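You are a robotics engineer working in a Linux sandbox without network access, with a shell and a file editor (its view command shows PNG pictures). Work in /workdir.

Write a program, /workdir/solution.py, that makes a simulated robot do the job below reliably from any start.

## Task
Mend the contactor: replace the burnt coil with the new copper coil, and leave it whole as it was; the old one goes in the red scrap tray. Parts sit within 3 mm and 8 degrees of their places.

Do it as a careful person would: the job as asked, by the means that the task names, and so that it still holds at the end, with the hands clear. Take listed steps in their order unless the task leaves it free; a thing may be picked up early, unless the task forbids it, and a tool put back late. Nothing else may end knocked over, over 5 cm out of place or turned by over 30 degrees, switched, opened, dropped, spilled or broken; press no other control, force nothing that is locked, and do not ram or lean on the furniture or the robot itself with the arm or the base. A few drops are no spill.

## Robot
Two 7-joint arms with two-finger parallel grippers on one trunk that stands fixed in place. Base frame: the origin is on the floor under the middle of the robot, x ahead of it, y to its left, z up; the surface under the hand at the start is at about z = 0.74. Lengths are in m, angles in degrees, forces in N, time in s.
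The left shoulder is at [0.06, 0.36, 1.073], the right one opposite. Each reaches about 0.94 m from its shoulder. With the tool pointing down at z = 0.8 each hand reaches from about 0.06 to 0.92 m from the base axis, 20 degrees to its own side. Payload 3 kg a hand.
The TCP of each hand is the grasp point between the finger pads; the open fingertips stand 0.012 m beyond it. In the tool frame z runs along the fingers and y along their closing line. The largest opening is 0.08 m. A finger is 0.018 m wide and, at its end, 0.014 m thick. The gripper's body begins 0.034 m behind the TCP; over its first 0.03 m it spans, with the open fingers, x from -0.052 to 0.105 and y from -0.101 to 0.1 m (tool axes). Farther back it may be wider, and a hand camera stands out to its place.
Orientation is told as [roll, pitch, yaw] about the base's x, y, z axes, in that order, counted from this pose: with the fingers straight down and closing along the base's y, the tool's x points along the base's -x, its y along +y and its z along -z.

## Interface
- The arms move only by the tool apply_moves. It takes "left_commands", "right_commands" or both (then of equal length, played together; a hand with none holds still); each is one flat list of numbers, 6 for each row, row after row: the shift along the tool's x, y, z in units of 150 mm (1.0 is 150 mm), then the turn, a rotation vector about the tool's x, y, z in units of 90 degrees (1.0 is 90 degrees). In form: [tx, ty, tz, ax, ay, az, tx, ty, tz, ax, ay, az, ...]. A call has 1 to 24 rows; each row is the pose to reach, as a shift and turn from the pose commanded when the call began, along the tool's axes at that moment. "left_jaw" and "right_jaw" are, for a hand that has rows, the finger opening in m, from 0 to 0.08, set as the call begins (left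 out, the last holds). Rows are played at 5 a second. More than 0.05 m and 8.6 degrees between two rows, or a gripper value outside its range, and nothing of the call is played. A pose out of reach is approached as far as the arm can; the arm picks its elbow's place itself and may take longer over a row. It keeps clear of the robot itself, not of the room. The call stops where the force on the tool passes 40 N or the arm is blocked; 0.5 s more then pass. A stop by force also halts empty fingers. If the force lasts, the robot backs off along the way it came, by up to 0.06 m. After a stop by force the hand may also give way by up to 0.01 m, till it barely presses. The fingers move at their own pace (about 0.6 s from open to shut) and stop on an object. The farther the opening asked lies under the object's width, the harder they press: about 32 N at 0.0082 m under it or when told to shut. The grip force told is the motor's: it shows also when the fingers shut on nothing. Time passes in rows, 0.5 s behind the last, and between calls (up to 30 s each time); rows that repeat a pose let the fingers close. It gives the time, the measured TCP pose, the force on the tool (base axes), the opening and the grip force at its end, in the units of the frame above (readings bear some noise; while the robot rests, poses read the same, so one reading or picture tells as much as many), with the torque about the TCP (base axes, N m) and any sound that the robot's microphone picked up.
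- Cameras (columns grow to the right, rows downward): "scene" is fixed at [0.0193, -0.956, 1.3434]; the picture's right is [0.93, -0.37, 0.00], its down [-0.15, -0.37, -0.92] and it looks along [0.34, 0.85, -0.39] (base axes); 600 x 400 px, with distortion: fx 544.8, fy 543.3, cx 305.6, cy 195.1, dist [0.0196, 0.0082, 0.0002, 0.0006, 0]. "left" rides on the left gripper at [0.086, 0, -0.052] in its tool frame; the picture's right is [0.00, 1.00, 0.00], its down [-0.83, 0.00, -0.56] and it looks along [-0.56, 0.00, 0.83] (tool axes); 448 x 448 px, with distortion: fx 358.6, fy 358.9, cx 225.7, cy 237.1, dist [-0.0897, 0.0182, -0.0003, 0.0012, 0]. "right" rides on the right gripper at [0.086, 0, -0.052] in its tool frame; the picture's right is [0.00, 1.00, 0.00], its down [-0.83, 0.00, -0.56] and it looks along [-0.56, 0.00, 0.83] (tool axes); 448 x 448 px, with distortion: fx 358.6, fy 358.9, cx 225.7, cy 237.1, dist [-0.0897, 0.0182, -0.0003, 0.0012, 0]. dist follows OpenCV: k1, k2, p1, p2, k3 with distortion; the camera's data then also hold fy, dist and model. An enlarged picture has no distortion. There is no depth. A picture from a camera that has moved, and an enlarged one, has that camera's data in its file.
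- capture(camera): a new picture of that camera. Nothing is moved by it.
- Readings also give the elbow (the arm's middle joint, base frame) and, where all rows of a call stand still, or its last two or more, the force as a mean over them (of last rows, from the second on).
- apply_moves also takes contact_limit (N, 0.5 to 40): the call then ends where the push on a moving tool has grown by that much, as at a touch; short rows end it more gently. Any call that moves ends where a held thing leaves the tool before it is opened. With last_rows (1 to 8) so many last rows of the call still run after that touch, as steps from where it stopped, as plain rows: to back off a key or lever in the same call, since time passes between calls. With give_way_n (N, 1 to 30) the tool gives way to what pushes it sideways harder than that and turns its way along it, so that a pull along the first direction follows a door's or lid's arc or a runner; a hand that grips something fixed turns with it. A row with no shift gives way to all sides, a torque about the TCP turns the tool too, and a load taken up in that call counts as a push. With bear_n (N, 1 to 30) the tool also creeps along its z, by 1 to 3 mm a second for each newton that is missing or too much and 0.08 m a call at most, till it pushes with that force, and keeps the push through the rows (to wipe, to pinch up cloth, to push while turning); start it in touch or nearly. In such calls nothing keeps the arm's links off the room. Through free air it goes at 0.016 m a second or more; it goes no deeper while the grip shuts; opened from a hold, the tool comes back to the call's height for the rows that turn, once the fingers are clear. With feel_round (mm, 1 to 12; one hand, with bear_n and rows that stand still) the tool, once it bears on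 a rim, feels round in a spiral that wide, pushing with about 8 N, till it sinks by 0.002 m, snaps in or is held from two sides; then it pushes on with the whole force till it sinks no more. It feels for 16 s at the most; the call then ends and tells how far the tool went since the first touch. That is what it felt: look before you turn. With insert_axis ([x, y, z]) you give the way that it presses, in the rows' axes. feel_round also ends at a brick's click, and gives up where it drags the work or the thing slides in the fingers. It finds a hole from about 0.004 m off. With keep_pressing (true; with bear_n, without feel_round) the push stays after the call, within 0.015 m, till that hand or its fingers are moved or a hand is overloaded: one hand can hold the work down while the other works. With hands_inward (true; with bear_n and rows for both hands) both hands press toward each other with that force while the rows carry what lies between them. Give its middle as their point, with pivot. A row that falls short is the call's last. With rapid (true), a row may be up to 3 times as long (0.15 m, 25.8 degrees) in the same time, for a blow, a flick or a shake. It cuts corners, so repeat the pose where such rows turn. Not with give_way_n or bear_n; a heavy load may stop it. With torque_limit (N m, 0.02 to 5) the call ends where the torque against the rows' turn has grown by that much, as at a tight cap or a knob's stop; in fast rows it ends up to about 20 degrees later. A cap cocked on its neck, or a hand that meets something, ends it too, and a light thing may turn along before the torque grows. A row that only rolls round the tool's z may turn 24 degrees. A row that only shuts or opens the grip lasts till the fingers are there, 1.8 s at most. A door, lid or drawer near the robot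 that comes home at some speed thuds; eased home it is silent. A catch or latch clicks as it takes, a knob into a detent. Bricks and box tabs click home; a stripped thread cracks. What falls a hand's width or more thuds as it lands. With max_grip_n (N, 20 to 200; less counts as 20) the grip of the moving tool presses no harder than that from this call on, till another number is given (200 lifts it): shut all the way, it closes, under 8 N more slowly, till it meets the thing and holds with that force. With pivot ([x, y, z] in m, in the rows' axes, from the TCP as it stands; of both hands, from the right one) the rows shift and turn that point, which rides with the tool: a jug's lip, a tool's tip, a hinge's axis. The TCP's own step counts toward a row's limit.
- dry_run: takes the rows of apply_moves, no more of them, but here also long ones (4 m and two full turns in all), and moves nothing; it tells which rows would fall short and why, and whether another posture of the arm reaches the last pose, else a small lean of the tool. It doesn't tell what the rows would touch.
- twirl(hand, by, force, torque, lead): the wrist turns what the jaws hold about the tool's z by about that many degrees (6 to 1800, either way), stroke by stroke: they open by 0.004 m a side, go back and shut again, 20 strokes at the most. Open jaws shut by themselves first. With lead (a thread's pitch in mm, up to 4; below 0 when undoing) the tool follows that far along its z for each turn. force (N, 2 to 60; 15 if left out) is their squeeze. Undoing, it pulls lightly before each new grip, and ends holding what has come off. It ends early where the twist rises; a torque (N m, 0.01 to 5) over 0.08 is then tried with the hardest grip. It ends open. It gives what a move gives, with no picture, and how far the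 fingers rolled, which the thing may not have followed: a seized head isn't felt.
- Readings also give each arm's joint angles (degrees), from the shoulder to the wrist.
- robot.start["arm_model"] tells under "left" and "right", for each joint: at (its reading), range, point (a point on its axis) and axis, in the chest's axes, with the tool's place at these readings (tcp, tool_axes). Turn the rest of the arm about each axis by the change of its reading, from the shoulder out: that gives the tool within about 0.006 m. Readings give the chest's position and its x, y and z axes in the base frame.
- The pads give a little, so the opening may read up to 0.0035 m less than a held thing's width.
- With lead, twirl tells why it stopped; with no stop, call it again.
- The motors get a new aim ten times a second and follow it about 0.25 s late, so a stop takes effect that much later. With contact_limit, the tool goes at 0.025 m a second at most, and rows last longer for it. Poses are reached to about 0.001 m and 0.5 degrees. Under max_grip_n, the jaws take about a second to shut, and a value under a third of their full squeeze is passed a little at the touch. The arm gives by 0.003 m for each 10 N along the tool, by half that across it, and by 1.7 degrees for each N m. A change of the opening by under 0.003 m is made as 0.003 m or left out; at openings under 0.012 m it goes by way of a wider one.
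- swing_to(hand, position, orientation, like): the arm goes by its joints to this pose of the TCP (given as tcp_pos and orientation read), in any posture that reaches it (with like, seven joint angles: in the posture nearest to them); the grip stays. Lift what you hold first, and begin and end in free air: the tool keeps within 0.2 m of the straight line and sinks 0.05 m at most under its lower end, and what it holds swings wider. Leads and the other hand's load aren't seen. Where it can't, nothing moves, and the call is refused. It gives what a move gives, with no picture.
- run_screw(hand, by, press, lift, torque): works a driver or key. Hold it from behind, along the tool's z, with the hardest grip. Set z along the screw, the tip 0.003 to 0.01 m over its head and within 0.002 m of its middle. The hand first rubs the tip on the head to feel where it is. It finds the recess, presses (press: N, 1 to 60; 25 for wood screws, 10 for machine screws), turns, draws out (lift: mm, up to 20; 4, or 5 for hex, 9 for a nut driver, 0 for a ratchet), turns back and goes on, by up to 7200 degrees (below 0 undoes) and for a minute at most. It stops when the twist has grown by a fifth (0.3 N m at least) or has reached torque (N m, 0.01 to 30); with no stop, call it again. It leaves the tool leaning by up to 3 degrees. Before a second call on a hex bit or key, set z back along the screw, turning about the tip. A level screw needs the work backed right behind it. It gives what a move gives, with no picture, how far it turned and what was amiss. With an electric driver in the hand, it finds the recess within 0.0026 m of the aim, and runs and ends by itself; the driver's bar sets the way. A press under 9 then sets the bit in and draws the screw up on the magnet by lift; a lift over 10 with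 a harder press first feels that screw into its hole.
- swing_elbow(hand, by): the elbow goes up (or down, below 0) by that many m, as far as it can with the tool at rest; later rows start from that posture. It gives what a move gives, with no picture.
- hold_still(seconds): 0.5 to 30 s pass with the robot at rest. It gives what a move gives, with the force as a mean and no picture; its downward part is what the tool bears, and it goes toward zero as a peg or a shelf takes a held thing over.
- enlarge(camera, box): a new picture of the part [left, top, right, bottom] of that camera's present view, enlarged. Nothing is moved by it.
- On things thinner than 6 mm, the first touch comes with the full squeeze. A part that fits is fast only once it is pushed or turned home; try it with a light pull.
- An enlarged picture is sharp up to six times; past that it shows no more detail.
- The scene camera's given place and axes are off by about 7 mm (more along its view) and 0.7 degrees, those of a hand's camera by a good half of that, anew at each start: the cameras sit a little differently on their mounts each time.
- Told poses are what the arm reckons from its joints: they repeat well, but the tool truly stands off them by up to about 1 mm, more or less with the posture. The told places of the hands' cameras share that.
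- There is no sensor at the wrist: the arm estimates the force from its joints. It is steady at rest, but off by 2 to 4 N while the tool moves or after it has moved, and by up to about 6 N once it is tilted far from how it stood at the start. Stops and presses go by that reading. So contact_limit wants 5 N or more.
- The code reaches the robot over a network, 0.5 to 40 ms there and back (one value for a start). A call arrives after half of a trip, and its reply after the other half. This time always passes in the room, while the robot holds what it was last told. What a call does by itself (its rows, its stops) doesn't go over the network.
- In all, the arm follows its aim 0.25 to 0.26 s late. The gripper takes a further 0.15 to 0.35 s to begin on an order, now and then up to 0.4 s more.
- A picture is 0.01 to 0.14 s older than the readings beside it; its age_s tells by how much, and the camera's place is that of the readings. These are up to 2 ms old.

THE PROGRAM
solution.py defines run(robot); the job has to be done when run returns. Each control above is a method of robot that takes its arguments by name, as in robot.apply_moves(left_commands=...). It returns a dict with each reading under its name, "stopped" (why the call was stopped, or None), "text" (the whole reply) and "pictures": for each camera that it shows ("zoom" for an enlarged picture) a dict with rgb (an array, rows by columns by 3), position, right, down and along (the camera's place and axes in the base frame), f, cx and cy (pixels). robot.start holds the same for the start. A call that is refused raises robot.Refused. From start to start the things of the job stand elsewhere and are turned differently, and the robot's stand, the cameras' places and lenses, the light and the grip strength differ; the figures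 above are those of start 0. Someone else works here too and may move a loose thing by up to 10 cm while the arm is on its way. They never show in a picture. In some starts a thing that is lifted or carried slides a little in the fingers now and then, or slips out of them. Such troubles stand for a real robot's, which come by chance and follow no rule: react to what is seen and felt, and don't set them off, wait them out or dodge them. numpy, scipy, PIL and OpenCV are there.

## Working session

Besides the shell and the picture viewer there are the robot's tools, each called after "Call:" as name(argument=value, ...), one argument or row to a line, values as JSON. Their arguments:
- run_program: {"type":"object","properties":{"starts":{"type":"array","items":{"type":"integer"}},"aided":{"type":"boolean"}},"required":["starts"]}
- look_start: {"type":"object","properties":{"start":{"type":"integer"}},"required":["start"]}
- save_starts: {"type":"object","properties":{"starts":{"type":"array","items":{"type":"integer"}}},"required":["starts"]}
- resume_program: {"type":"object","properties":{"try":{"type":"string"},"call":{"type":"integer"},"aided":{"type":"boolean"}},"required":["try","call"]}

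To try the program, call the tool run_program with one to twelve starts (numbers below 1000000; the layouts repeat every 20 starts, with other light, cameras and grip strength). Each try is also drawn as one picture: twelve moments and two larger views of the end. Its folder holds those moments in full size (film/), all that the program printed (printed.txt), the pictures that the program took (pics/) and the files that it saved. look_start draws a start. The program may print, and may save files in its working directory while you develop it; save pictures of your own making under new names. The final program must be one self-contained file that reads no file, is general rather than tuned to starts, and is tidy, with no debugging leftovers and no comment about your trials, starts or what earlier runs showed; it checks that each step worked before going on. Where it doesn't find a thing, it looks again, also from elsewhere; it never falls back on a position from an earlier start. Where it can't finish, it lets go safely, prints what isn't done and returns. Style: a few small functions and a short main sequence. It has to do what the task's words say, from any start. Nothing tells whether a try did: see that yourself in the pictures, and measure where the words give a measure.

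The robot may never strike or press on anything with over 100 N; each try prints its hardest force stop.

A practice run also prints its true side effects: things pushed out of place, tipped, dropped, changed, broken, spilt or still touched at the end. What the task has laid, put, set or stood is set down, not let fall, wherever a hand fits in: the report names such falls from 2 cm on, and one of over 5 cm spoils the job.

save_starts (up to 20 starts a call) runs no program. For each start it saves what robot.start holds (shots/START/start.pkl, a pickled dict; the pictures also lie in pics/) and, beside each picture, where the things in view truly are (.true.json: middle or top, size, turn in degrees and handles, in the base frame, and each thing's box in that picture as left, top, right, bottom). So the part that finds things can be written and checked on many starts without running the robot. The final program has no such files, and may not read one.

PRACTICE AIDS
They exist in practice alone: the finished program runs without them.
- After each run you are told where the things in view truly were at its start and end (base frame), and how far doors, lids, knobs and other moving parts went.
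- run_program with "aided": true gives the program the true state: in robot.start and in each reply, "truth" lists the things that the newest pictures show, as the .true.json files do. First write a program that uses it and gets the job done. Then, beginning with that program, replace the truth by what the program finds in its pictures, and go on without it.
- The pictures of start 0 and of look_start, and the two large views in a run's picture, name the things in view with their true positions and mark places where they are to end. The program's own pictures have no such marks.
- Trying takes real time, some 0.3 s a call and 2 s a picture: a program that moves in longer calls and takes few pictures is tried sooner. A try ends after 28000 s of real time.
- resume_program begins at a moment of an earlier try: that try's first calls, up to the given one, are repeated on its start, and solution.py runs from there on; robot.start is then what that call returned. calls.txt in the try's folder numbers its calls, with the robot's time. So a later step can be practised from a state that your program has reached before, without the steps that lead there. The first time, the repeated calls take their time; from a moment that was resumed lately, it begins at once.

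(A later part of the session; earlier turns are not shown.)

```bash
        self.told[:3, :3] = np.c_[picture["right"], picture["down"], picture["along"]]
        self.f, self.centre = picture["f"], np.array([picture["cx"], picture["cy"]])
        rgb = picture["rgb"].astype(np.float32) + 4
        self.shape, self.size = rgb.shape[:2], np.array(rgb.shape[1::-1])
        soft = cv2.GaussianBlur(np.sqrt(rgb), (0, 0), 0.8)
        slope = (cv2.Sobel(soft, -1, 1, 0) + 1j * cv2.Sobel(soft, -1, 0, 1)) / 8
        self.faint = max(0.15, 2.5 * np.median(norm(slope, axis=2)))
        self.lines, self.power = (slope ** 2).sum(2), (abs(slope) ** 2).sum(2)
        logs = np.log(cv2.GaussianBlur(rgb, (0, 0), 1.2))
        self.tint, self.colour = logs[..., [0, 2]] - logs[..., 1:2], None

    def bench_tint(self):
        """How red and how blue the green mat looks in this light."""
        return np.median(self.tint[(self.tint[..., 0] < -0.08) & (self.tint[..., 1] < -0.05)], 0)

    def sort_colours(self, bench_tint):
        red, blue = np.moveaxis(self.tint - bench_tint, 2, 0)
        kinds = [np.hypot(red, blue) < 0.1, (blue > 0.3) & (red < 0.1), (red > 0.5) & (blue < -0.2), red > 0.7]
        self.colour = np.select(kinds, [GREEN, BLUE, COPPER, RED], GREY)

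    @property
    def camera(self):
        return self.told @ self.mount

    def project(self, points):
        ahead = carried(inv(self.camera), points)
        return ahead[..., :2] / ahead[..., 2:].clip(0.01) * self.f + self.centre

    def on_level(self, pixel, z):
        """Where a pixel's ray meets that height."""
        camera = self.camera
        ray = camera[:3, :3] @ np.r_[(pixel - self.centre) / self.f, 1]
        return camera[:3, 3] + ray * (z - camera[2, 3]) / ray[2]

    def at(self, image, pixels):
        """An image's values at these pixels; zero outside it."""
        column, row = np.moveaxis(np.rint(pixels).clip(-1, self.size).astype(int) + 1, -1, 0)
        return np.pad(image, 1)[row, column]

    def edges(self, thing, pose, others=()):
        """The points of a thing's edges that show: their places, pixels, normals and weights.

        A normal is a complex number, one pixel long, or longer where the edge is very near.
        """
        points, tangents = carried(pose, thing.points), thing.tangents @ pose[:3, :3].T
        eye, weights = self.camera[:3, 3], 1
        if thing.wire:
            points, tangents, weights = self.wire_edges(thing, pose, points, tangents)
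        pixels = self.project(points)
        along = (self.project(points + tangents * 1e-4) - pixels) @ [1, 1j] + 1e-12
        weights = weights * norm(np.cross(tangents, points - eye), axis=1) / norm(points - eye, axis=1)
        shown = (weights > 0.3) & ((pixels > 3) & (pixels < self.size - 4)).all(1)
        for solids, place in [(thing.solids, pose)] * (not thing.wire) + self.in_front(thing) + placed(others):
            shown &= ~hidden(points, eye, solids, place)
        coarseness = (0.4 * MM * self.f / norm(points - eye, axis=1)).clip(1)
        return points[shown], pixels[shown], (1j * along / abs(along) * coarseness)[shown], weights[shown]

    def wire_edges(self, thing, pose, points, tangents):
        """Both sides of a spring's end turns. Its outline counts in full, the rest of the nearer turn by half."""
        eye = self.camera[:3, 3]
        aside = np.cross(tangents, points - eye)
        aside *= thing.wire / norm(aside, axis=1)[:, None]
        points = np.vstack([points + aside, points - aside])
        weights = 0.5 * np.tile(thing.points[:, 2] * (pose[:3, 2] @ (eye - pose[:3, 3])) > 0, 2)
        weights[cv2.convexHull(np.float32(self.project(points)), returnPoints=False)] = 1
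        return points, np.vstack([tangents] * 2), weights

    def in_front(self, thing):
        return [rider for rider in self.riders if rider[0] is not thing.solids]

    def cover(self, bodies, margin=0):
        """The pixels that bodies cover, from pairs of boxes and their pose."""
        mask = np.zeros(self.shape, np.uint8)
        for solids, pose in bodies:
            for solid in solids:
                outline = self.project(carried(pose, corners(solid))).clip(-5000, 5000)
                cv2.fillConvexPoly(mask, cv2.convexHull(np.rint(outline).astype(np.int32)), 1)
        return cv2.dilate(mask, np.ones((2 * margin + 1,) * 2, np.uint8)) > 0

    def unclaimed(self, others):
        """1 where no edge of the other things runs, else 0."""
        mask = np.ones(self.shape, np.uint8)
        for other in others:
            points, pixels, normals, _ = self.edges(other, other.pose, [o for o in others if o is not other])
            reach = 0.0013 * self.f / norm(points - self.camera[:3, 3], axis=1) / abs(normals)
            for pixel, half in zip(pixels, np.c_[-normals.imag, normals.real] * reach[:, None]):
                cv2.line(mask, *[tuple(np.rint(pixel + s * half).astype(int).tolist()) for s in SIDES], 0, 3)
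        return mask

    def nearest_edges(self, pixels, normals, reach):
        """How far along each normal the nearest clear edge lies, and how clear it is (0 to 1)."""
        offsets = np.arange(-reach - 0.5, reach + 0.75, 0.5)
        places = (pixels @ [1, 1j])[:, None] + normals[:, None] * offsets
        lines, power = (ndimage.map_coordinates(image, [places.imag, places.real], order=1, mode="nearest")
                        for image in (self.lines, self.power))
        across = (lines * (normals.conj() / normals)[:, None]).real
        clear = across.clip(0) / (power + self.faint ** 2)
        peak = (across[:, 1:-1] > across[:, :-2]) & (across[:, 1:-1] >= across[:, 2:])
        liking = peak * clear[:, 1:-1] * across[:, 1:-1].clip(0) ** 0.2 * np.exp(-(offsets[1:-1] / reach) ** 2)
        rows, chosen = np.arange(len(pixels)), liking.argmax(1) + 1
        left, middle, right = (across[rows, chosen + k] for k in (-1, 0, 1))
        fine = 0.25 * (right - left) / (2 * middle - left - right).clip(1e-9)
        return offsets[chosen] + fine.clip(-0.25, 0.25), clear[rows, chosen] * peak[rows, chosen - 1]


def blobs(thing, view, others, count):
    """Where patches of a thing's size and colours lie that nothing known accounts for."""
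    blind = view.cover(view.riders, 8)
    own = np.isin(view.colour, list(thing.colours)) & ~view.cover(placed(others), 2) & ~blind
    width = thing.half.mean() * view.f / (view.camera[2, 3] - BENCH)
    around = ndimage.gaussian_filter(np.float32(own | blind), 1.3 * width)
    contrast = ndimage.gaussian_filter(np.float32(own), 0.6 * width) - around
    rows, columns = np.nonzero((contrast == ndimage.maximum_filter(contrast, int(2 * width))) & (contrast > 0.05))
    clearest = np.argsort(-contrast[rows, columns])[:count]
    return [view.on_level(np.array([columns[k], rows[k]]), BENCH + thing.half[2]) for k in clearest]


def edge_scores(thing, view, shapes, places, others):
    """How well the picture's edges agree with every shape (a pose about the origin) at every place."""
    middle, free, border = places.mean(0), view.unclaimed(others), 300
    blur = max(1.3, 0.6 * MM * view.f / norm(middle - view.camera[:3, 3]))
    lines, power = (ndimage.gaussian_filter(image * free, blur) for image in (view.lines, view.power))
    field = np.pad(lines / (power + view.faint ** 2), border).astype(np.complex64)
    shifts = (2 * np.rint((view.project(places) - view.project(middle[None])) / 2)).astype(int).clip(-border, border)
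    shifts, spread = np.unique(shifts @ [1, field.shape[1]], return_inverse=True)
    scores = np.zeros((len(shapes), len(places)))
    for k, shape in enumerate(shapes):
        _, pixels, normals, weights = view.edges(thing, moved(shape, middle))
        cells = np.rint(pixels + border).astype(int) @ [1, field.shape[1]]
        agreement = (weights * normals.conj() / normals).astype(np.complex64) @ field.take(cells[:, None] + shifts)
        scores[k] = agreement.real[spread] - 0.2 * weights.sum()
    return scores


def search(thing, views, shapes, places, others, count):
    """The few best poses, unlike each other, among those made of every shape at every place."""
    scores = sum(edge_scores(thing, view, shapes, places, others) for view in views)
    found = []
    for k in np.argsort(-scores.max(1)):
        pose = moved(shapes[k], places[scores[k].argmax()])
        if all(differ(pose, other, 0.005, 12) for other in found):
            found.append(pose)
        if len(found) == count:
            break
    return found


def edge_misses(thing, view, pose, others, axes, reach):
    """For each edge point: how it moves with the pose, how far it is off, and how much that can be trusted."""
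    points, pixels, normals, weights = view.edges(thing, pose, others)
    misses, clear = view.nearest_edges(pixels, normals, reach)
    push = np.stack([((view.project(points + 1e-4 * a) - pixels) @ [1, 1j] / normals).real / 1e-4 for a in axes.T], 1)
    return np.c_[push, np.cross((points - pose[:3, 3]) @ axes, push)], misses, clear * weights


def refine(thing, views, guess, slack, others, axes):
    """Fits the edges; slack is how far the pose may stray along (mm) and about (degrees) each of the axes."""
    slack = np.r_[np.multiply(slack[:3], MM), np.radians(slack[3:])]
    pose, change = guess, np.zeros(6)
    for reach in (6, 5, 4, 3, 2.5, 2):
        by_view = [edge_misses(thing, view, pose, others, axes, reach) for view in views]
        slopes, misses, trust = map(np.concatenate, zip(*by_view))
        slopes, step = slopes * slack, np.zeros(6)
        for _ in range(4):
            weighted = slopes.T * trust / (1 + ((misses - slopes @ step) / (reach / 3)) ** 2) / 2
            step = np.linalg.solve(weighted @ slopes + np.eye(6), weighted @ misses - change)
        change += step
        pose = moved(guess, axes @ (change * slack)[:3], axes @ np.degrees(change * slack)[3:])
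    return pose


def rate(thing, views, pose, others):
    """How well the pictures bear out a thing at a pose."""
    support, weight, colours = 0, 1e-9, np.zeros(5)
    for view in views:
        _, pixels, normals, weights = view.edges(thing, pose, others)
        misses, clear = view.nearest_edges(pixels, normals, 2.5)
        weights = weights * view.at(view.unclaimed(others), pixels)
        support += weights @ (clear * np.exp(-(misses / 1.8) ** 2))
        weight += weights.sum()
        shape = view.cover([(thing.solids, pose)]) & ~view.cover(view.in_front(thing))
        colours += np.bincount(view.colour[shape], minlength=5)
    coloured = all(colours[kind] >= least * colours.sum() for kind, least in thing.colours.items())
    return Match(coloured, support - 0.3 * weight, support / max(weight, 15), pose)


def seen(match, least=0.5):
    return match.coloured and match.share > least


def best(matches):
    return max(matches, key=lambda match: (match.coloured, match.support))


def fit(thing, views, guesses, slack, others, axes=np.eye(3)):
    """The best match that any of the guesses leads to."""
    return best(rate(thing, views, refine(thing, views, guess, slack, others, axes), others) for guess in guesses)


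def lying_at(thing, views, point, slack, others):
    """The best match for a thing that lies on the bench near a point, on any of its sides."""
    shapes = [shape for rest in thing.rests
              for shape in spun(rest, range(0, 180 if abs(rest[2, 2]) > 0.99 else 360, 6))]
    places = np.r_[point[:2], BENCH] + lattice((0.026, 0.026, 0), 0.002)
    return fit(thing, views, search(thing, views, shapes, places, others, 2 + 2 * len(thing.rests)), slack, others)


def lying_askew(thing, views, point, guess, others):
    """Matches for a thing near a point that may lean any way."""
    matches = [fit(thing, views, [guess], FREE, others)]
    if not seen(matches[0], 0.68):
        places = np.r_[point[:2], BENCH + 0.05] + lattice((0.036, 0.036, 0.048), 0.003)
        guesses = search(thing, views, TUMBLES, places, others, 20)
        matches += [fit(thing, views, [guess], FREE, others) for guess in guesses]
    return matches


def follow(thing, view, others, reach, spin, slack, axes=np.eye(3)):
    """The best match near a thing's last pose. Unless another is clearly better, it has stayed as it was."""
    stayed = fit(thing, [view], [thing.pose], np.minimum(slack, STAYED), others, axes)
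    shapes = spun(moved(thing.pose, -thing.pose[:3, 3]), range(-12, 13, 3), spin)
    guesses = search(thing, [view], shapes, thing.pose[:3, 3] + lattice(reach, MM) @ axes.T, others, 3)
    shifted = fit(thing, [view], guesses, slack, others, axes)
    margin = 0.06 + 0.025 * norm((shifted.pose - thing.pose)[:3, 3]) / MM
    better = shifted.support > stayed.support + margin * abs(stayed.support) and shifted.share > stayed.share
    return shifted if better else stayed


def slid_down(thing, view, axes, farthest):
    """Where a held thing is, if it has done no more than slide down between the fingers."""
    down = -MM * axes @ (axes[2] * (1, 0, 1))
    matches = {way: fit(thing, [view], [moved(thing.pose, way * down)], SLID, [], axes)
               for way in range(0, int(farthest / MM), 2)}
    way = max(matches, key=lambda way: matches[way].support * (0.96 - 0.006 * way if way else 1))
    return matches[way].pose if way else thing.pose


def solve_mount(contactor, looks):
    """The camera's error on its mount and the contactor's pose, from its corners' pixels in several views."""
    slack = np.array([5 * MM] * 3 + [0.4] * 3 + [1, 1, 90])

    def unpack(x):
        x = x * slack
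        return frame(x[:3], x[3:6]), moved(contactor.pose, (x[6], x[7], 0), UP * x[8])

    def misses(x):
        mount, pose = unpack(x)
        errors = [x]
        for view, pixels in looks.items():
            ahead = carried(inv(view.told @ mount) @ pose, contactor.corners)
            error = (ahead[:, :2] - (pixels - view.centre) / view.f * ahead[:, 2:]) / MM
            errors += [error.mean(0) / 0.5, (error - error.mean(0)).ravel() / 0.2 / len(error) ** 0.5]
        return np.concatenate(errors)

    return unpack(least_squares(misses, np.zeros(9), loss="soft_l1", f_scale=3).x)

E
cat > c_bench.py <<'E'

# ---------------------------------------------------------------- the bench

class Chart:
    """A map of the bench. For each cell, room is how far the bare mat reaches round it, and hills its height."""

    CELL, CORNER, SHAPE = 0.0025, np.array([-0.1, -0.7]), (480, 600)

    def __init__(self, views, things, middle):
        self.cells = grid(*[np.arange(n) for n in self.SHAPE]) * self.CELL + self.CORNER
        bare = self.bare_cells(views, things)
        self.room, self.hills = self.distance(~bare), BENCH + self.heights(bare, middle)

    def bare_cells(self, views, things):
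        """The largest stretch that shows as mat, or as one of the known things."""
        points, bare = np.c_[self.cells, np.full(len(self.cells), BENCH)], np.zeros(len(self.cells), bool)
        for view in views:
            bare |= view.at((view.colour == GREEN) | view.cover(placed(things), 6), view.project(points))
        bare = ndimage.binary_closing(ndimage.binary_opening(bare.reshape(self.SHAPE)), iterations=2)
        labels, _ = ndimage.label(bare)
        return labels == np.bincount(labels[labels > 0]).argmax()

    def heights(self, bare, middle):
        """Whatever else stands on the bench, the leaflet above all, is taken for a steep hill.

        It rises from the foot that it turns to the middle of the work; its other sides are cliffs.
        Between the bench and the robot there is only air.
        """
        outline, trunk = np.argwhere(bare), self.index(np.array([[0, -0.3], [0, 0.3]]))
        air = self.filled(np.vstack([outline, trunk])) & ~self.filled(outline)
        flat = bare | ndimage.binary_dilation(air, iterations=3)
        slope = np.stack(np.gradient(ndimage.gaussian_filter(np.float32(flat), 4)), -1)
        inward = (middle - self.cells).reshape(*self.SHAPE, 2)
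        facing = (slope * inward).sum(2) > 0.4 * norm(slope, axis=2) * norm(inward, axis=2)
        solid = ndimage.binary_fill_holes(flat)
        cliffs = solid & ~ndimage.binary_erosion(solid) & ~facing
        feet = flat & ~ndimage.binary_erosion(flat) & ~cliffs
        raised, rise = ~flat | (self.distance(cliffs) < 0.025), -2 * self.CELL * np.hypot(*np.mgrid[-1:2, -1:2])
        heights = np.where(feet, 0, 0.28)
        for _ in range(56):
            heights = np.where(raised, ndimage.grey_erosion(heights, structure=rise), heights)
        return raised * heights

    def distance(self, cells):
        return ndimage.distance_transform_edt(~cells) * self.CELL

    def filled(self, cells):
        return cv2.fillConvexPoly(np.zeros(self.SHAPE, np.uint8), cv2.convexHull(np.int32(cells[:, ::-1])), 1) > 0

    def index(self, points):
        cells = np.rint((points[..., :2] - self.CORNER) / self.CELL).astype(np.int32)
        return cells.clip(0, np.subtract(self.SHAPE, 1))

    def at(self, image, points):
        return image[tuple(np.moveaxis(self.index(points), -1, 0))]


class Ground:
    """The heights of the bench and of the given things on it."""

    def __init__(self, chart, things):
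        self.chart = chart
        heights = chart.hills.copy()
        for thing in things:
            points = carried(thing.pose, skin(thing.solids, 0.002))
            np.maximum.at(heights, tuple(chart.index(points).T), points[:, 2])
        self.heights = ndimage.grey_dilation(heights, footprint=ndimage.generate_binary_structure(2, 1))
        self.widened = ndimage.grey_dilation(heights, 7)

    def headroom(self, tools, gap, load=None):
        """How far each of these tool poses could sink before the hand, or its load, comes too close."""
        rooms = []
        for points, heights in ((skin(fingers(gap), 0.005), self.heights), (HAND, self.widened), (load, self.widened)):
            if points is not None:
                points = carried(tools, points)
                rooms.append((points[..., 2] - self.chart.at(heights, points)).min(-1))
        return np.min(rooms, 0)

    def clears(self, tools, grip):
        return self.headroom(tools, opening(grip.width)) > 1.2 * MM


class Bench:
    """What is known of the work: where the things are, which of them is held, and where each is to go."""

    def __init__(self):
        self.base, self.tray, self.burnt = make_base(), make_tray(), make_coil("burnt coil", {GREY: 0.3})
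        self.coil, self.hood = make_coil("new coil", {COPPER: 0.02, GREY: 0.1}), make_hood()
        self.parts = [self.coil, make_spring(), make_core(), make_carrier(), self.hood]     # in the order of fitting
        self.things = [self.base, self.tray, self.burnt, *self.parts]
        self.chart, self.held, self.snapped = None, None, True

    def put_together(self, contactor):
        """Places the base and all that is in it by the pose of the closed contactor."""
        self.base.pose = moved(contactor.pose, UP * (self.base.half[2] - contactor.half[2]))
        for part in (self.burnt, *self.parts[1:]):
            part.pose, part.sure = self.seat(part), True

    def others(self, *left_out):
        """The things that have been found and are not held, but for these."""
        return [t for t in self.things if t.pose is not None and t is not self.held and t not in left_out]

    def ground(self, *left_out):
        return Ground(self.chart, self.others(*left_out))

    def room(self, points):
        """How far these points are from where the bare bench ends."""
        return self.chart.at(self.chart.room, points)

    def doubt_near(self, part):
        for thing in self.others(self.base):
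            if norm((thing.pose - part.pose)[:2, 3]) < 0.06 + thing.radius:
                thing.sure = False

    def in_doubt(self):
        """The things whose place is not sure and that can be seen: of those in the contactor, only the topmost."""
        covered = self.stack(self.others(self.base))[:-1]
        return [thing for thing in self.others(self.base, *covered) if not thing.sure]

    def seat(self, part):
        return moved(self.base.pose, UP * (part.seat - self.base.half[2]), UP * 180 * part.reversed)

    def guided_seat(self, part):
        """A part's seat, allowing for the play of the part that guides it."""
        coil, _, core, carrier, _ = self.parts
        guide = {core: coil, carrier: core}.get(part)
        if guide is None or not self.seated(guide):
            return self.seat(part)
        return moved(self.seat(part), 0.6 * (guide.pose - self.seat(guide))[:3, 3] * (1, 1, 0))

    def seated(self, part):
        seat = self.seat(part)
        if part.wire:
            return norm((part.pose - seat)[:3, 3]) < 0.0016 and abs(part.pose[2, 2]) > 0.995
        return not all(differ(part.pose, same, 0.002, 4) for same in (seat, seat @ HALF_TURN))

    def scrapped(self):
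        outline = carried(inv(self.tray.pose) @ self.burnt.pose, self.burnt.corners)[:, :2]
        inside = (abs(outline) < self.tray.half[:2]).all() and self.burnt.pose[2, 3] < BENCH + 0.03
        return inside and self.held is not self.burnt

    def undone(self):
        """The parts that are not yet where they are to end, in the order in which they get there."""
        if any(thing.pose is None for thing in self.things):
            return [self.burnt, self.coil]
        loose = [part for part in self.parts if not self.seated(part) or (part is self.hood and not self.snapped)]
        return loose if self.scrapped() else [self.burnt, *loose]

    def on_base(self, part):
        """Whether a part sits in the contactor or lies on it."""
        x, y, _ = (inv(self.base.pose) @ part.pose)[:3, 3]
        return abs(x) < 0.05 and abs(y) < 0.04

    def against_base(self, part):
        outline = carried(inv(self.base.pose) @ part.pose, part.corners)[:, :2]
        return (abs(outline) < self.base.half[:2] + 0.003).all(1).any()

    def stack(self, parts):
        """Those of the parts that are on the base, from the bottom up."""
        return sorted(filter(self.on_base, parts), key=lambda part: part.pose[2, 3] + 0.04 * (part is self.hood))

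    def topmost(self, parts):
        return max(parts, key=lambda part: carried(part.pose, part.corners)[:, 2].max() + 0.01 * (part is self.hood))

    def to_clear_away(self, part):
        """The parts that go in after this one and are in its way, or have to be stood up first."""
        later = self.parts if part is self.burnt else self.parts[self.parts.index(part) + 1:]
        return [p for p in later if self.on_base(p) or self.against_base(p) or (tilt(p.pose) > 20 and self.scrapped())]

    def propped(self, thing, pose):
        """Whether a thing can lie so: not sunk into the bench, and touching something else."""
        points = carried(pose, skin(thing.solids, 0.004))
        gaps = [self.room(points).min()]
        for solids, place in placed(self.others(thing)):
            inside = carried(inv(place), points)[:, None]
            gaps.append(norm(np.maximum(solids[:, 0] - inside, inside - solids[:, 1]).clip(0), axis=2).min())
        return min(gaps) < 0.004 and points[:, 2].min() > BENCH - 0.003

E
cat > d_arm.py <<'E'

# ---------------------------------------------------------------- the arm

class Reach:
    """The left arm's joints, to tell which poses it reaches with room to spare."""

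    MARGINS = np.array([[15, 10, 15, 32, 15, 6, 14], [-15, -10, -15, -14, -15, -10, -14]])

    def __init__(self, start):
        model = start["arm_model"]["left"]
        chest, tool = frame(start["chest position"]), frame(model["tcp"])
        chest[:3, :3], tool[:3, :3] = np.transpose(start["chest axes"]), np.transpose(model["tool_axes"])
        self.points, self.axes = carried(chest, np.array(model["point"])), model["axis"] @ chest[:3, :3].T
        self.tool, self.at = chest @ tool, np.radians(model["at"])
        self.low, self.high = np.transpose(model["range"]) + self.MARGINS
        self.shoulder = self.points[0, :2]

    def bearing(self, pose):
        x, y = pose[:2, 3] - self.shoulder
        return np.degrees(np.arctan2(y, x))

    def easy_heading(self, pose):
        """The tool's heading there with the wrist in the middle of its range."""
        return self.bearing(pose) - 45

    def twist(self, pose):
        """How far the tool is turned from that easy heading."""
        return (heading_of(pose) - self.bearing(pose) + 225) % 360 - 180

    def wrist(self, pose):
        """Where the wrist is for a pose, seen from above and counted from the shoulder."""
        return (pose[:3, 3] - 0.2 * pose[:3, 2])[:2] - self.shoulder

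    def forward(self, angles):
        """The tool's pose for joint angles (radians), and how it shifts and turns with each of them."""
        link, axes, points = np.eye(4), [], []
        for axis, point, angle in zip(self.axes, self.points, angles - self.at):
            axes.append(link[:3, :3] @ axis)
            points.append(link[:3, :3] @ point + link[:3, 3])
            joint = np.eye(4)
            joint[:3, :3] = cv2.Rodrigues(axis * angle)[0]
            joint[:3, 3] = point - joint[:3, :3] @ point
            link = link @ joint
        tool = link @ self.tool
        return tool, np.c_[np.cross(axes, tool[:3, 3] - points), axes].T

    def reaches(self, pose):
        """Whether it gets to a pose with the elbow up and no joint near its limits."""
        if not 0.3 < norm(self.wrist(pose)) < 0.8:
            return False
        angles = np.radians([-self.bearing(pose), 25, 0, 125, 0, 30, self.twist(pose) - 45])
        for _ in range(40):
            tool, slopes = self.forward(angles)
            miss = np.r_[pose[:3, 3] - tool[:3, 3], np.radians(turn_between(tool, pose)), -angles[2]]
            if norm(miss) < 0.001:
                return ((self.low < np.degrees(angles)) & (np.degrees(angles) < self.high)).all()
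            slopes = np.vstack([slopes, np.eye(7)[2]])
            step = np.linalg.solve(slopes.T @ slopes + 1e-4 * np.eye(7), slopes.T @ miss)
            angles += step / max(1, abs(step).max() / 0.3)
        return False

    def works_at(self, pose):
        """Whether it reaches the pose and the one from which it comes down to it."""
        return self.reaches(pose) and self.reaches(moved(pose, 0.06 * UP))

    def passes(self, start, goal):
        """Whether it reaches all along the way from one pose to the other."""
        return all(self.reaches(moved(pose, 0.03 * UP)) for pose in self.line(start, goal)[3::4])

    def line(self, start, goal):
        """Poses from one to the other that keep the wrist in easy reach and turn the way that the wrist can."""
        headings = [self.twist(pose) + self.bearing(pose) - 45 for pose in (start, goal)]
        leans = [moved(pose, turn=-UP * heading) for pose, heading in zip((start, goal), headings)]
        shift, turn, lean = goal[:3, 3] - start[:3, 3], headings[1] - headings[0], turn_between(*leans)
        limits = [0.39, 0.7, norm(self.wrist(start)), norm(self.wrist(goal))]
        poses = []
        for part in np.linspace(0, 1, int(max(norm(shift) / 0.015, (abs(turn) + norm(lean)) / 6)) + 2):
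            pose = moved(moved(leans[0], part * shift, part * lean), turn=UP * (headings[0] + part * turn))
            out = self.wrist(pose)
            pose[:2, 3] += out * (norm(out).clip(min(limits), max(limits)) / norm(out) - 1)
            poses.append(pose)
        return np.array(poses)


class Arm:
    """One arm: its last readings, and its aim, the pose that it is commanded to."""

    def __init__(self, robot, side):
        self.robot, self.side, self.heard = robot, side, ""
        self.read(robot.start)
        self.aim, self.doubt = self.pose, 1

    def read(self, reply):
        turn = Rotation.from_euler("xyz", reply[self.side + "_orientation"], degrees=True).as_rotvec(degrees=True)
        self.pose = moved(frame(reply[self.side + "_tcp_pos"]) @ DOWN, turn=turn)
        self.gap, self.joints = reply[self.side + "_finger_gap"], reply[self.side + "_joint angles"]
        self.heard += str(reply.get("heard", ""))

    def row(self, pose):
        return np.r_[(inv(self.aim) @ pose)[:3, 3] / 0.15, turn_between(self.aim, pose) @ self.aim[:3, :3] / 90]

    def play(self, poses, jaw=None, **options):
        """Moves through the poses. Tells why it did not get to the last one, or None if it did."""
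        if jaw is not None:
            options[self.side + "_jaw"] = min(float(jaw), 0.08)
        for first in range(0, len(poses), 24):
            batch = poses[first:first + 24]
            options[self.side + "_commands"] = np.ravel([self.row(pose) for pose in batch]).tolist()
            reply = self.robot.apply_moves(**options)
            self.read(reply)
            if reply["stopped"] or "bear_n" in options or differ(self.pose, batch[-1], 0.004, 2.5):
                self.aim, self.doubt = self.pose, 1
                return reply["stopped"] or "the arm fell short"
            self.arrived(batch[-1])
        return None

    def arrived(self, goal):
        """Rows count from the aim, which is not told; so it is averaged from the goals and the readings."""
        share = self.doubt / (1 + self.doubt)
        self.aim = moved(goal, share * (self.pose - goal)[:3, 3], share * turn_between(goal, self.pose))
        self.doubt = share + 0.005

    def go(self, *goals, step=0.02, wait=0, **options):
        """Moves in straight lines from goal to goal, then waits for so many rows."""
        poses, start = [], self.aim
        for goal in goals:
            shift, turn = (goal - start)[:3, 3], turn_between(start, goal)
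            count = int(max(norm(shift) / step, norm(turn) / 8)) + 1
            poses += [moved(start, shift * k / count, turn * k / count) for k in range(1, count + 1)]
            start = goal
        return self.play(poses + [start] * wait, **options)

    def above(self, way):
        return moved(self.aim, UP * way)

    def at_height(self, z):
        return self.above(z - self.aim[2, 3])

    def keep_elbow_up(self):
        if abs(self.joints[2]) > 60:
            self.read(self.robot.swing_elbow(hand=self.side, by=0.3))
            self.aim, self.doubt = self.pose, 1


class Hand(Arm):
    """The working arm. It keeps clear of what is on the bench, and watches over what it holds."""

    def __init__(self, robot, bench):
        super().__init__(robot, "left")
        self.bench, self.reach, self.grip = bench, Reach(robot.start), None

    def move(self, *goals, **options):
        """Like go, but it is a mishap to be stopped or to lose the load."""
        stop = self.go(*goals, **options)
        self.check_grip()
        if stop:
            raise Mishap(stop)

    def check_grip(self):
        part = self.bench.held
        if part:
            part.pose = self.pose @ inv(self.grip.tool)
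            if abs(self.gap - self.grip.width) > 0.005:
                self.bench.held = None
                self.bench.doubt_near(part)
                raise Mishap(f"the {part.name} is not in the fingers")

    def slack(self):
        """How far the held part may slide down and yet stay in the fingers, and a little more."""
        body = carried(inv(self.grip.tool), self.bench.held.corners)
        return np.clip(0.016 - body[abs(body[:, 1]) > 0.4 * self.grip.width, 2].min(), 0.014, 0.034)

    def lifted(self, tools):
        """How high these tool poses have to be for the hand to pass over everything, even if its load slides."""
        part = self.bench.held
        load = carried(inv(self.grip.tool), skin(part.solids, 0.006)) if part else None
        room = self.bench.ground().headroom(tools, self.gap, load)
        return tools[..., 2, 3] - room + (self.slack() if part else 0.025)

    def travel(self, goal, **options):
        """Goes to the goal, or as near over it as is clear. A load is kept low, the empty hand high."""
        self.keep_elbow_up()
        path, loaded = self.reach.line(self.aim, goal), self.bench.held is not None
        floor = min(path[0, 2, 3], path[-1, 2, 3])
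        if not loaded and norm((goal - path[0])[:2, 3]) > 0.03:
            floor = max(floor, BENCH + 0.12)
        apart = abs(np.arange(len(path)) - np.arange(len(path))[:, None])
        path[:, 2, 3] = (self.lifted(path).clip(floor) - 0.018 * (apart - 1).clip(0)).max(1)
        end = moved(goal, UP * max(0, self.lifted(goal) - goal[2, 3]))
        if path[0, 2, 3] > self.aim[2, 3] + 0.003:
            self.move(path[0], step=0.012 if loaded else 0.03)
        self.move(*(path if loaded else path[::2]), path[-1], end, step=0.025 if loaded else 0.045, wait=1, **options)

    def come_down(self, tool):
        """Brings the open fingers down round a part, by feel at the end; tells whether they got there."""
        self.move(moved(tool, 0.035 * (UP - tool[:3, 1] * tool[2, 1])))
        self.go(tool, step=0.005, wait=1, contact_limit=7)
        return not differ(self.pose, tool, 0.0025, 3)

    def close_on(self, part, grip):
        """Shuts the fingers on a part, which that centres between them."""
        self.go(jaw=0, wait=7, max_grip_n=part.squeeze)
        planned, in_hand = inv(grip.tool), inv(self.pose) @ part.pose
        self.grip = grip._replace(tool=inv(moved(planned, (in_hand - planned)[:3, 3] * (1, 0, 1))))
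        self.bench.held = part

    def lower(self, place, force=6):
        """Lowers the held part till it touches, and tells how far over its place it then is."""
        tool = place @ self.grip.tool
        self.move(moved(tool, UP * max(self.aim[2, 3] - tool[2, 3], 0)))
        self.go(moved(tool, -0.0005 * UP), step=0.003, wait=1, contact_limit=force)
        self.check_grip()
        return (self.bench.held.pose - place)[2, 3]

    def press_home(self):
        """Presses the held part down, harder and harder; tells whether it was heard to snap in."""
        for force in (15, 24, 30):
            self.go(wait=6, bear_n=force)
            if "snap" in self.heard:
                return True
        return False

    def let_go(self):
        self.bench.held = None
        self.go(jaw=self.gap + 0.001, wait=3)
        self.go(jaw=opening(self.grip.width), wait=4)
        self.go(self.above(0.06), step=0.015, wait=1)

    def reopen(self):
        self.go(jaw=max(self.gap, opening(self.grip.width)) if self.grip else 0.08, wait=2)

    def drag(self, part, tool, gap, shift):
        """Slides a part over the bench."""
        self.travel(moved(tool, 0.06 * UP), jaw=gap)
        if not self.go(tool, step=0.005, wait=1, contact_limit=7):
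            self.go(jaw=0, wait=7, max_grip_n=20)
            self.go(moved(tool, shift), step=0.005, wait=1, contact_limit=10)
            self.go(jaw=gap, wait=5)
            part.pose = moved(part.pose, (self.pose - tool)[:3, 3])
        self.go(self.above(0.06), step=0.015)
        self.bench.doubt_near(part)

    def withdraw(self):
        """Sets down whatever is still held, and rises clear of the work."""
        part = self.bench.held
        if part:
            foot = carried(part.pose, part.corners)[:, 2].min()
            self.go(self.above(BENCH - foot), step=0.003, wait=1, contact_limit=6)
            self.let_go()
        self.go(self.above(max(0, 1.0 - self.aim[2, 3])), step=0.04)

E
cat > e_eye.py <<'E'

# ---------------------------------------------------------------- looking

SURVEY = [(0.42, 0.3, 15), (0.42, 0.1, 0), (0.42, -0.05, -15)]      # x, y and heading of looks from high up
FURTHER = [(0.45, 0.42, 35), (0.55, 0.15, 0), (0.4, -0.2, -35)]


class Eye:
    """The working hand's camera: it finds the things and keeps their poses up to date."""

    def __init__(self, robot, hand, bench):
        self.robot, self.hand, self.bench = robot, hand, bench
        self.mount, self.tint = np.eye(4), None

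    def look(self):
        held = self.bench.held
        riders = [(fingers(self.hand.gap), self.hand.pose)] + placed([held] if held else [])
        picture = self.robot.enlarge(camera="left", box=[0, 0, 448, 448])["pictures"]["zoom"]
        view = View(picture, self.mount, riders)
        if self.tint is None:
            self.tint = view.bench_tint()
        view.sort_colours(self.tint)
        return view

    def survey(self, stations):
        views = []
        for x, y, heading in stations:
            station = moved(moved(DOWN, (x, y, 1.15), (0, 12, 0)), turn=UP * heading)
            if self.bench.chart:
                self.hand.travel(station)
            else:
                self.hand.move(self.hand.at_height(1.15), station, step=0.045, wait=1)
            views.append(self.look())
        return views

    def look_at(self, point, distance, heading=None):
        """A picture of a point from at least that far, with about that heading or else the present one."""
        ground = self.bench.ground()
        heading = heading_of(self.hand.aim) if heading is None else heading
        for far, turn in itertools.product((1, 1.3, 1.7, 2.2), (0, -20, 20, -45, 45, -90, 90)):
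            tool = moved(DOWN, point, UP * (heading + turn)) @ frame(-far * distance * SIGHT - LENS)
            if ground.headroom(tool, 0.08) > 0.025 and self.hand.reach.reaches(tool):
                self.hand.travel(tool, jaw=None if self.bench.held else 0.08)
                return self.look()
        return self.survey([(0.42, point[1], 0)])[0]

    def sightings(self, thing, views):
        """Where a thing may lie, by pictures from afar, the likeliest first."""
        others, chart = self.bench.others(thing), self.bench.chart
        matches = [lying_at(thing, [view], point, FROM_AFAR, others)
                   for view in views for point in blobs(thing, view, others, 3)]
        if thing.pose is not None:
            matches = [match for match in matches if self.bench.room(match.pose[:3, 3])]
        elif chart:
            highest = BENCH + 0.02 + 2 * thing.radius
            matches = [match for match in matches if chart.at(chart.hills, match.pose[:3, 3]) < highest]
        return sorted(matches, key=lambda match: (not seen(match), -match.support))

    def leads(self, thing, views):
        """The points at which to look for a thing, the likeliest first."""
        matches, habitual, stayed = self.sightings(thing, views), [], []
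        if thing.pose is not None:
            stayed = [fit(thing, views, [thing.pose], STAYED, self.bench.others(thing))]
            habitual = [thing.pose[:3, 3], np.r_[self.bench.base.pose[:2, 3], BENCH + 0.04]]
        clear = [match.pose[:3, 3] for match in stayed + matches if seen(match)]
        return clear[:3] + habitual + [match.pose[:3, 3] for match in matches[:2]]

    def inspect(self, thing, point):
        """The best match for a thing near a point, from two close pictures, whichever way it lies."""
        bench, others, heading = self.bench, self.bench.others(thing), heading_of(self.hand.aim)
        aside = -70 if (heading - self.hand.reach.easy_heading(frame(point)) + 180) % 360 > 180 else 70
        views = [self.look_at(point, 0.12 + 1.8 * thing.radius, heading + turn) for turn in (0, aside)]
        match = lying_at(thing, views, point, RESTING, others)
        gaps = [norm(point[:2] - other.pose[:2, 3]) - other.radius for other in others]
        if thing.pose is not None:
            gaps.append(bench.room(point))
            guesses = [pose for pose in (thing.pose, bench.seat(thing)) if norm(pose[:2, 3] - point[:2]) < 0.05]
            match = best([match] + [fit(thing, views, [guess], RESTING, others) for guess in guesses])
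        if thing is bench.tray or min(gaps) > thing.radius + 0.02:
            return match
        needed = match.support + 0.12 * abs(match.support) if match.coloured else 0
        askew = lying_askew(thing, views, point, match.pose, others)
        return best([match] + [other for other in askew if other.support > needed and bench.propped(thing, other.pose)])

    def find(self, thing, views=()):
        """Finds a thing: in these views or round about where it was last, then anywhere on the bench."""
        tried, close = [], []
        views = views or [self.look_at(np.r_[thing.pose[:2, 3], BENCH], 0.33)]
        for stations, least in (((), 0.5), (SURVEY, 0.46), (FURTHER, 0.42)):
            for point in self.leads(thing, self.survey(stations) or views):
                if all(norm(point[:2] - other[:2]) > 0.02 for other in tried):
                    tried.append(point)
                    close.append(self.inspect(thing, point))
                good = [match for match in close
                        if seen(match, least) and (thing.pose is None or self.bench.room(match.pose[:3, 3]))]
                if good:
                    return thing.found_at(best(good).pose)
        raise Stuck(f"the {thing.name} is nowhere to be seen")

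    def track(self, thing, view):
        """Brings a thing's pose up to date from a picture; a mishap if it is no longer about there."""
        others = self.bench.others(thing)
        if len(view.edges(thing, thing.pose, others)[0]) < 5:
            return
        match = follow(thing, view, others, (0.008, 0.008, 0), UP * (not thing.wire), RESTING)
        if match.share < 0.42:
            thing.sure = False
            raise Mishap(f"the {thing.name} is not where it was")
        thing.pose, thing.sure = match.pose, True

    def track_held(self, view):
        """Sees how the held part lies in the fingers."""
        hand, part, axes = self.hand, self.bench.held, self.hand.pose[:3, :3]
        part.pose = slid_down(part, view, axes, hand.slack())
        match = follow(part, view, [], (0.008, 0, 0.008), axes[:, 1], GRIPPED, axes)
        if match.share > 0.5:
            hand.grip = hand.grip._replace(tool=inv(match.pose) @ hand.pose)
        hand.check_grip()

    def sees_knob(self):
        """Whether the carrier's blue knob stands in the hood's window, as it does when all is right under it."""
        hood = self.bench.hood
        view = self.look_at(hood.pose[:3, 3] + hood.half * UP, 0.18)
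        self.track(hood, view)
        colours = view.colour[view.cover([([box(5, 4, 80.5, 83) - hood.half * UP], hood.pose)])]
        return np.count_nonzero(colours == BLUE) >= 0.3 * len(colours)

    def find_contactor(self, contactor):
        """Finds the closed contactor from high up, and gives the views that this took."""
        views = []
        for stations in (SURVEY, FURTHER):
            views += self.survey(stations)
            matches = self.sightings(contactor, views)
            if any(seen(match, 0.6) for match in matches):
                contactor.pose = moved(matches[0].pose, UP * (BENCH + contactor.half[2] - matches[0].pose[2, 3]))
                return views
        raise Stuck("the contactor is nowhere to be seen")

    def calibrate(self, contactor, far_views):
        """Learns how the camera sits, and just where the contactor is, by looking at it from all round."""
        looks, easy = {}, self.hand.reach.easy_heading(contactor.pose)
        near_views = (self.look_at(contactor.pose[:3, 3], 0.2, easy + turn) for turn in (120, 40, -120, -40))
        for view in itertools.chain(far_views, near_views):
            shapes = spun(moved(contactor.pose, -contactor.pose[:3, 3]), (-3, 0, 3))
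            places = contactor.pose[:3, 3] + lattice((0.024, 0.024, 0.012), 0.0015)
            guesses = [contactor.pose, *search(contactor, [view], shapes, places, [], 2)]
            match = fit(contactor, [view], guesses, UNCALIBRATED, [])
            if match.share > 0.6:
                looks[view] = view.project(carried(match.pose, contactor.corners))
                self.mount[:], contactor.pose = solve_mount(contactor, looks)
        if sum(view not in far_views for view in looks) < 3:
            raise Stuck("the contactor could not be measured")

    def get_bearings(self):
        """Finds the contactor, the tray and the new coil, and charts the bench."""
        bench, contactor = self.bench, make_contactor(self.bench.base, self.bench.hood)
        views = self.find_contactor(contactor)
        bench.put_together(contactor)
        bench.chart = Chart(views, bench.others(), contactor.pose[:2, 3])
        self.calibrate(contactor, views)
        bench.put_together(contactor)
        self.find(bench.tray, views)
        self.find(bench.coil, views)
        bench.chart = Chart(views, bench.others(), contactor.pose[:2, 3])

E
cat > f_plan.py <<'E'

# ---------------------------------------------------------------- planning

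# tool is the tool's pose in the part's axes. Only a plain grip, from straight above, is used to fit a part.
Grip = collections.namedtuple("Grip", "number tool width cost plain")

# A way to lay a part on the bench, the grips that can do so, and those of them that take it on toward its seat.
Stage = collections.namedtuple("Stage", "rest able onward")


@functools.cache
def grips(part):
    """The ways to hold a part, the plainest first."""
    top = max(high[2] for _, high in part.solids if high[1] == part.half[1] or high[0] == part.half[0])
    half = np.r_[part.half[:2], (top + part.half[2]) / 2]
    heart, depth = UP * (top - half[2]), top - part.grip
    ways = list(itertools.product((0, 180, 90, 270), range(-175, 181, 5), range(-2, 5)))
    ways += [(yaw, 0, 0) for yaw in range(0, 360, 30) if part.wire and yaw % 90]
    found = []
    for yaw, lean, extra in ways:
        axes = frame(turn=UP * yaw) @ DOWN @ frame(turn=(0, lean, 0))
        back = -axes[:3, 2]
        surface = (half / abs(back).clip(1e-9)).min()
        out = surface - depth + 3 * MM * extra
        if max(0, ((part.corners - heart) @ back).max() - 0.028) <= out <= surface + 5.1 * MM:
            cost = abs(lean) / 2 + 2 * abs(extra) + (8 if yaw % 180 and not part.wire else 0)
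            width = np.ptp(part.corners @ axes[:3, 1])
            found.append(Grip(len(found), moved(axes, heart + out * back), width, cost, cost == 0))
    return sorted(found, key=lambda grip: grip.cost)


def points_down(tool):
    """Whether the tool points down well enough to work on the bench."""
    return tool[2, 2] < -0.55 and abs(tool[2, 1]) < 0.6


def can_lay(rest, grip):
    """Whether a grip can lay a part so, with the hand clear of the bench."""
    hand = np.vstack([HAND, *map(corners, fingers(opening(grip.width)))])
    return points_down(rest @ grip.tool) and carried(rest @ grip.tool, hand)[:, 2].min() > 1.3 * MM


@functools.cache
def stages(part):
    """The ways to lay a part on the bench, the nearest to upright first."""
    found, onward = [], {grip.number for grip in grips(part) if grip.plain}
    for rest in part.rests:
        able = [grip for grip in grips(part) if can_lay(rest, grip)]
        found.append(Stage(rest, able, [grip for grip in able if grip.number in onward]))
        onward |= {grip.number for grip in able}
    return found


def holds(body, shift):
    """Tool poses and gaps to slide a body of points: fingers on both its sides, or else shut and behind it."""
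    middle, ahead = (body.min(0) + body.max(0)) / 2, shift / norm(shift)
    behind = middle - ahead * (((middle - body) @ ahead).max() + 0.02)
    turns = [frame(turn=UP * heading) @ DOWN @ frame(turn=(0, lean, 0))
             for lean in (0, 20, -20, 40, -40) for heading in range(0, 360, 15)]
    for axes in sorted(turns, key=lambda axes: np.ptp(body @ axes[:3, 1])):
        width = np.ptp(body @ axes[:3, 1])
        if width < 0.074:
            for aside in (0, 0.004, -0.004, 0.008, -0.008):
                yield moved(axes, middle + aside * axes[:3, 0]), opening(width)
    for axes in turns:
        yield moved(axes, behind), 0


class Planner:
    """Chooses grips and places that the arm reaches and that leave room for the hand."""

    def __init__(self, hand, bench):
        self.hand, self.reach, self.bench = hand, hand.reach, bench
        self.failed_grips, self.failed_places = collections.Counter(), []

    def tray_places(self):
        """Places for the burnt coil on the tray's floor, the middle first, with the side down that is down now."""
        burnt, tray = self.bench.burnt, self.bench.tray
        down = -burnt.pose[2, :3]
        rest = burnt.resting(np.sign(down) * (abs(down) == abs(down).max()))
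        spots = carried(tray.pose, lattice((0.02, 0.03, 0), 0.01) + UP * (0.004 - tray.half[2]))
        turns = turn_between(rest, burnt.pose)[2] + np.array([0, 30, -30, 60, -60, 90, -90, 180])
        return [moved(rest, spot, UP * turn)
                for spot in sorted(spots, key=lambda spot: norm(spot - tray.pose[:3, 3])) for turn in turns]

    def roominess(self, part, spots, shunned):
        """How well spots suit a part, up to 1: clear of the other things and the bench's edges, and in easy reach."""
        out = norm(spots[:, :2] - self.reach.shoulder, axis=1)
        rooms = [(self.bench.room(spots) - part.radius) / 0.06, (out - 0.32) / 0.08, (0.76 - out) / 0.1]
        for other in self.bench.others(part):
            wanted = 0.22 if other is shunned else 0.09 if self.bench.hood in (part, other) else 0.045
            rooms.append((norm(spots[:, :2] - other.pose[:2, 3], axis=1) - part.radius - other.radius) / wanted)
        rooms += [norm(spots[:, :2] - place[:2, 3], axis=1) / 0.12 for place in self.failed_places]
        return np.min(rooms, 0).clip(None, 1)

    def bench_places(self, part, rest, shunned):
        """Places to lay a part, the roomy and near ones first; far from the shunned thing, if there is one."""
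        spots = np.r_[self.bench.base.pose[:2, 3], BENCH] + lattice((0.3, 0.39, 0), 0.015)
        room = self.roominess(part, spots, shunned)
        merit = room - (1 if shunned else 2.5) * norm(spots[:, :2] - part.pose[:2, 3], axis=1)
        upright_yaw = np.degrees(np.arctan2(part.pose[1, 0], part.pose[0, 0]))
        yaw = turn_between(rest, part.pose)[2] if tilt(part.pose) > 45 else upright_yaw
        ranked = sorted((abs(turn) / 1000 - merit[k], k, turn)
                        for k in np.argsort(-merit)[:150] if room[k] > 0.2 for turn in range(-150, 181, 30))
        return [moved(rest, spots[k], UP * (yaw + turn)) for _, k, turn in ranked]

    def works(self, ground, pose, grip):
        tool = pose @ grip.tool
        return points_down(tool) and ground.clears(tool, grip) and self.reach.works_at(tool)

    def choices(self, ground, part, allowed):
        """The best of the allowed grips that can take a part as it lies; if it is held, only the present one."""
        if self.bench.held:
            return [self.hand.grip for grip in allowed if grip.number == self.hand.grip.number]
        ranked = sorted(allowed, key=lambda grip: grip.cost + abs(self.reach.twist(part.pose @ grip.tool)) / 100)
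        untried = (grip for grip in ranked if self.failed_grips[grip.number] < 3)
        return itertools.islice((grip for grip in untried if self.works(ground, part.pose, grip)), 25)

    def first_place(self, ground, part, places, grip, onward):
        """The first place where a grip can leave a part and one of the onward grips can take it up again."""
        clear = ground.clears(np.array(places) @ grip.tool, grip) if places else []
        for place in itertools.islice(itertools.compress(places, clear), 200):
            if self.works(ground, place, grip) and any(self.works(ground, place, after) for after in onward):
                if grip.plain or self.reach.passes(part.pose @ grip.tool, place @ grip.tool):
                    return place
        return None

    def routes(self, ground, part, where, shunned):
        """The ways on for a part, the most direct first: where to, the places, the grips, and the onward grips."""
        is_hood, plain = part is self.bench.hood, stages(part)[0].onward
        seats = spun(self.bench.guided_seat(part), range(0, 360, 360 if is_hood else 30 if part.wire else 180))
        if where == "seat":
            if not self.bench.held and not any(self.works(ground, seat, grip) for seat in seats for grip in plain):
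                return
            for seat in seats:
                yield "seat", [seat], plain, []
        elif where == "tray":
            yield "tray", self.tray_places(), grips(part), []
        for rest, able, onward in stages(part):
            if is_hood and rest is part.rests[0]:
                onward = [grip for grip in onward if self.reach.works_at(seats[0] @ grip.tool)]
            yield "bench", self.bench_places(part, rest, shunned), able, onward[:12]

    def plan(self, part, where, without=(), shunned=None):
        """The grip, the place and its kind: where the part is to go, or else on the bench on its way there."""
        ground = self.bench.ground(part, *without)
        for kind, places, allowed, onward in self.routes(ground, part, where, shunned):
            for grip in self.choices(ground, part, allowed):
                place = self.first_place(ground, part, places, grip, onward or [grip])
                if place is not None:
                    return grip, place, kind
        return None

    def hindrance(self, part, where):
        """The part to move so that the hand gets at this one: the nearest loose one, or the top of the stack."""
        rest = [other for other in self.bench.parts if other is not part]
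        stack = self.bench.stack(rest)[::-1]
        loose = sorted(set(rest) - set(stack), key=lambda other: norm((other.pose - part.pose)[:2, 3]))
        for count, last in enumerate(loose + stack, 1):
            if self.plan(part, where, (loose + stack)[:count]):
                return stack[0] if last in stack else last
        return None

    def escapes(self, body, ground):
        """Level shifts that bring a body of points into the open without meeting anything, the best first."""
        chart = self.bench.chart
        space = np.minimum(chart.distance(ground.heights > body[:, 2].min() + 0.003), 0.3 * chart.room)

        def leeway(shift):
            out = norm((body + shift)[:, :2] - self.reach.shoulder, axis=1)
            return np.min([chart.at(space, body + shift), 0.83 - out, out - 0.26])

        shifts = [frame(turn=UP * angle)[:3, 0] * far for angle in range(0, 360, 15) for far in (0.03, 0.06, 0.1, 0.14)]
        for shift in sorted(shifts, key=lambda shift: 0.1 * norm(shift) - leeway(shift)):
            narrowest = min(leeway(k / 8 * shift) for k in range(2, 9))
            if leeway(shift) >= leeway(0) + 0.004 and narrowest > min(0, leeway(0)):
                yield shift

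    def way_out(self, part):
        """How to slide a hemmed-in part into the open: where the fingers come down, how wide, and the shift."""
        crowded, ground = self.bench.ground(), self.bench.ground(part)
        body = carried(part.pose, skin(part.solids, 0.006))
        if body[:, 2].min() > BENCH + 0.02:
            return None
        for shift in self.escapes(body, ground):
            for tool, gap in holds(body, shift):
                tool = moved(tool, UP * (0.003 - crowded.headroom(tool, gap)))
                path = np.array([moved(tool, k / 8 * shift) for k in range(1, 9)])
                if tool[2, 3] < body[:, 2].max() + 0.004 and ground.headroom(path, gap).min() > 0.001:
                    if self.reach.works_at(tool) and self.reach.works_at(path[-1]):
                        return tool, gap, shift
        return None

E
cat > g_job.py <<'E'

# ---------------------------------------------------------------- the job

# Where to try next when a part catches on its way into its seat (mm).
NUDGES = [(0, 0), (0, 0.8), (0, -0.8), (0.8, 0), (-0.8, 0), (0.9, 0.9), (-0.9, -0.9), (-0.9, 0.9), (0.9, -0.9),
          (0, 1.7), (0, -1.7), (1.7, 0), (-1.7, 0)]


class Job:
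    """Takes the parts, one by one, to where they have to go next, and checks each move."""

    def __init__(self, robot):
        self.bench = Bench()
        self.hand = Hand(robot, self.bench)
        self.eye, self.planner = Eye(robot, self.hand, self.bench), Planner(self.hand, self.bench)
        self.tipped = False     # whether the part last taken did not stand upright
        self.misfits = 0        # how often it has stopped short of its place

    def check_stayed(self, part, limit):
        before = part.pose
        self.eye.track(part, self.eye.look())
        if differ(before, part.pose, limit, 180 if part.wire else 4):
            raise Mishap(f"the {part.name} has moved")

    def take(self, part, grip):
        hand, bench = self.hand, self.bench
        self.planner.failed_grips[grip.number] += 1
        hand.travel(moved(part.pose @ grip.tool, 0.06 * UP), jaw=opening(grip.width))
        self.check_stayed(part, 0.004)
        if not hand.come_down(part.pose @ grip.tool):
            bench.doubt_near(part)
            raise Mishap(f"something is in the way of the fingers at the {part.name}")
        self.check_stayed(part, 0.002)
        hand.close_on(part, grip)
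        bench.snapped &= part is not bench.hood
        self.tipped = tilt(part.pose) > 45
        hand.check_grip()
        self.planner.failed_grips.clear()

    def insert(self, seat):
        """Lowers the held part into its seat; where it catches, lifts it a little and tries close by."""
        short = self.hand.lower(seat)
        for nudge in NUDGES:
            if short < 0.002:
                break
            self.hand.move(self.hand.above(0.004), wait=1)
            self.eye.track_held(self.eye.look())
            short = self.hand.lower(seat @ frame(MM * np.r_[nudge, 0]), 10)
        return short

    def bring_over(self, place, where):
        """Carries the held part over its place and looks at both; gives the place as it then is."""
        self.hand.travel(place @ self.hand.grip.tool)
        view, tray = self.eye.look(), self.bench.tray
        self.eye.track_held(view)
        if where != "tray":
            return place
        before = tray.pose
        self.eye.track(tray, view)
        return tray.pose @ inv(before) @ place

    def put(self, place, where):
        hand, bench, part = self.hand, self.bench, self.bench.held
        place = self.bring_over(place, where)
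        hand.heard = ""
        short = self.insert(place) if where == "seat" else hand.lower(place)
        if short > (0.002 if where == "seat" else 0.005):
            self.misfits += 1
            if where == "bench":
                self.planner.failed_places.append(place)
            bench.doubt_near(part)
            raise Mishap(f"the {part.name} stops {short / MM:.0f} mm over its place")
        if where == "seat" and part is bench.hood:
            bench.snapped = hand.press_home()
        doubtful = where == "bench" and tilt(place) < 45 and (self.tipped or self.misfits)
        self.misfits = 0
        hand.let_go()
        part.pose = moved(place, (part.pose - place)[:3, 3] * (1, 1, 0))
        self.eye.track(part, self.eye.look())
        part.sure = not doubtful

    def carry(self, part, where, shunned=None):
        """Takes a part toward its goal. Where it is hemmed in, other parts make way, or it is slid out."""
        for _ in range(4):
            plan = self.planner.plan(part, where, shunned=shunned)
            if plan:
                grip, place, kind = plan
                if not self.bench.held:
                    self.take(part, grip)
                return self.put(place, kind)
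            hindrance = None if self.bench.held or shunned else self.planner.hindrance(part, where)
            if hindrance is None:
                break
            self.carry(hindrance, "bench", shunned=part)
        way = None if self.bench.held else self.planner.way_out(part)
        if way is None:
            raise Stuck(f"there is no way to take the {part.name} to the {where}")
        self.hand.drag(part, *way)
        raise Mishap(f"the {part.name} had to be drawn into the open first")

    def next_to_find(self):
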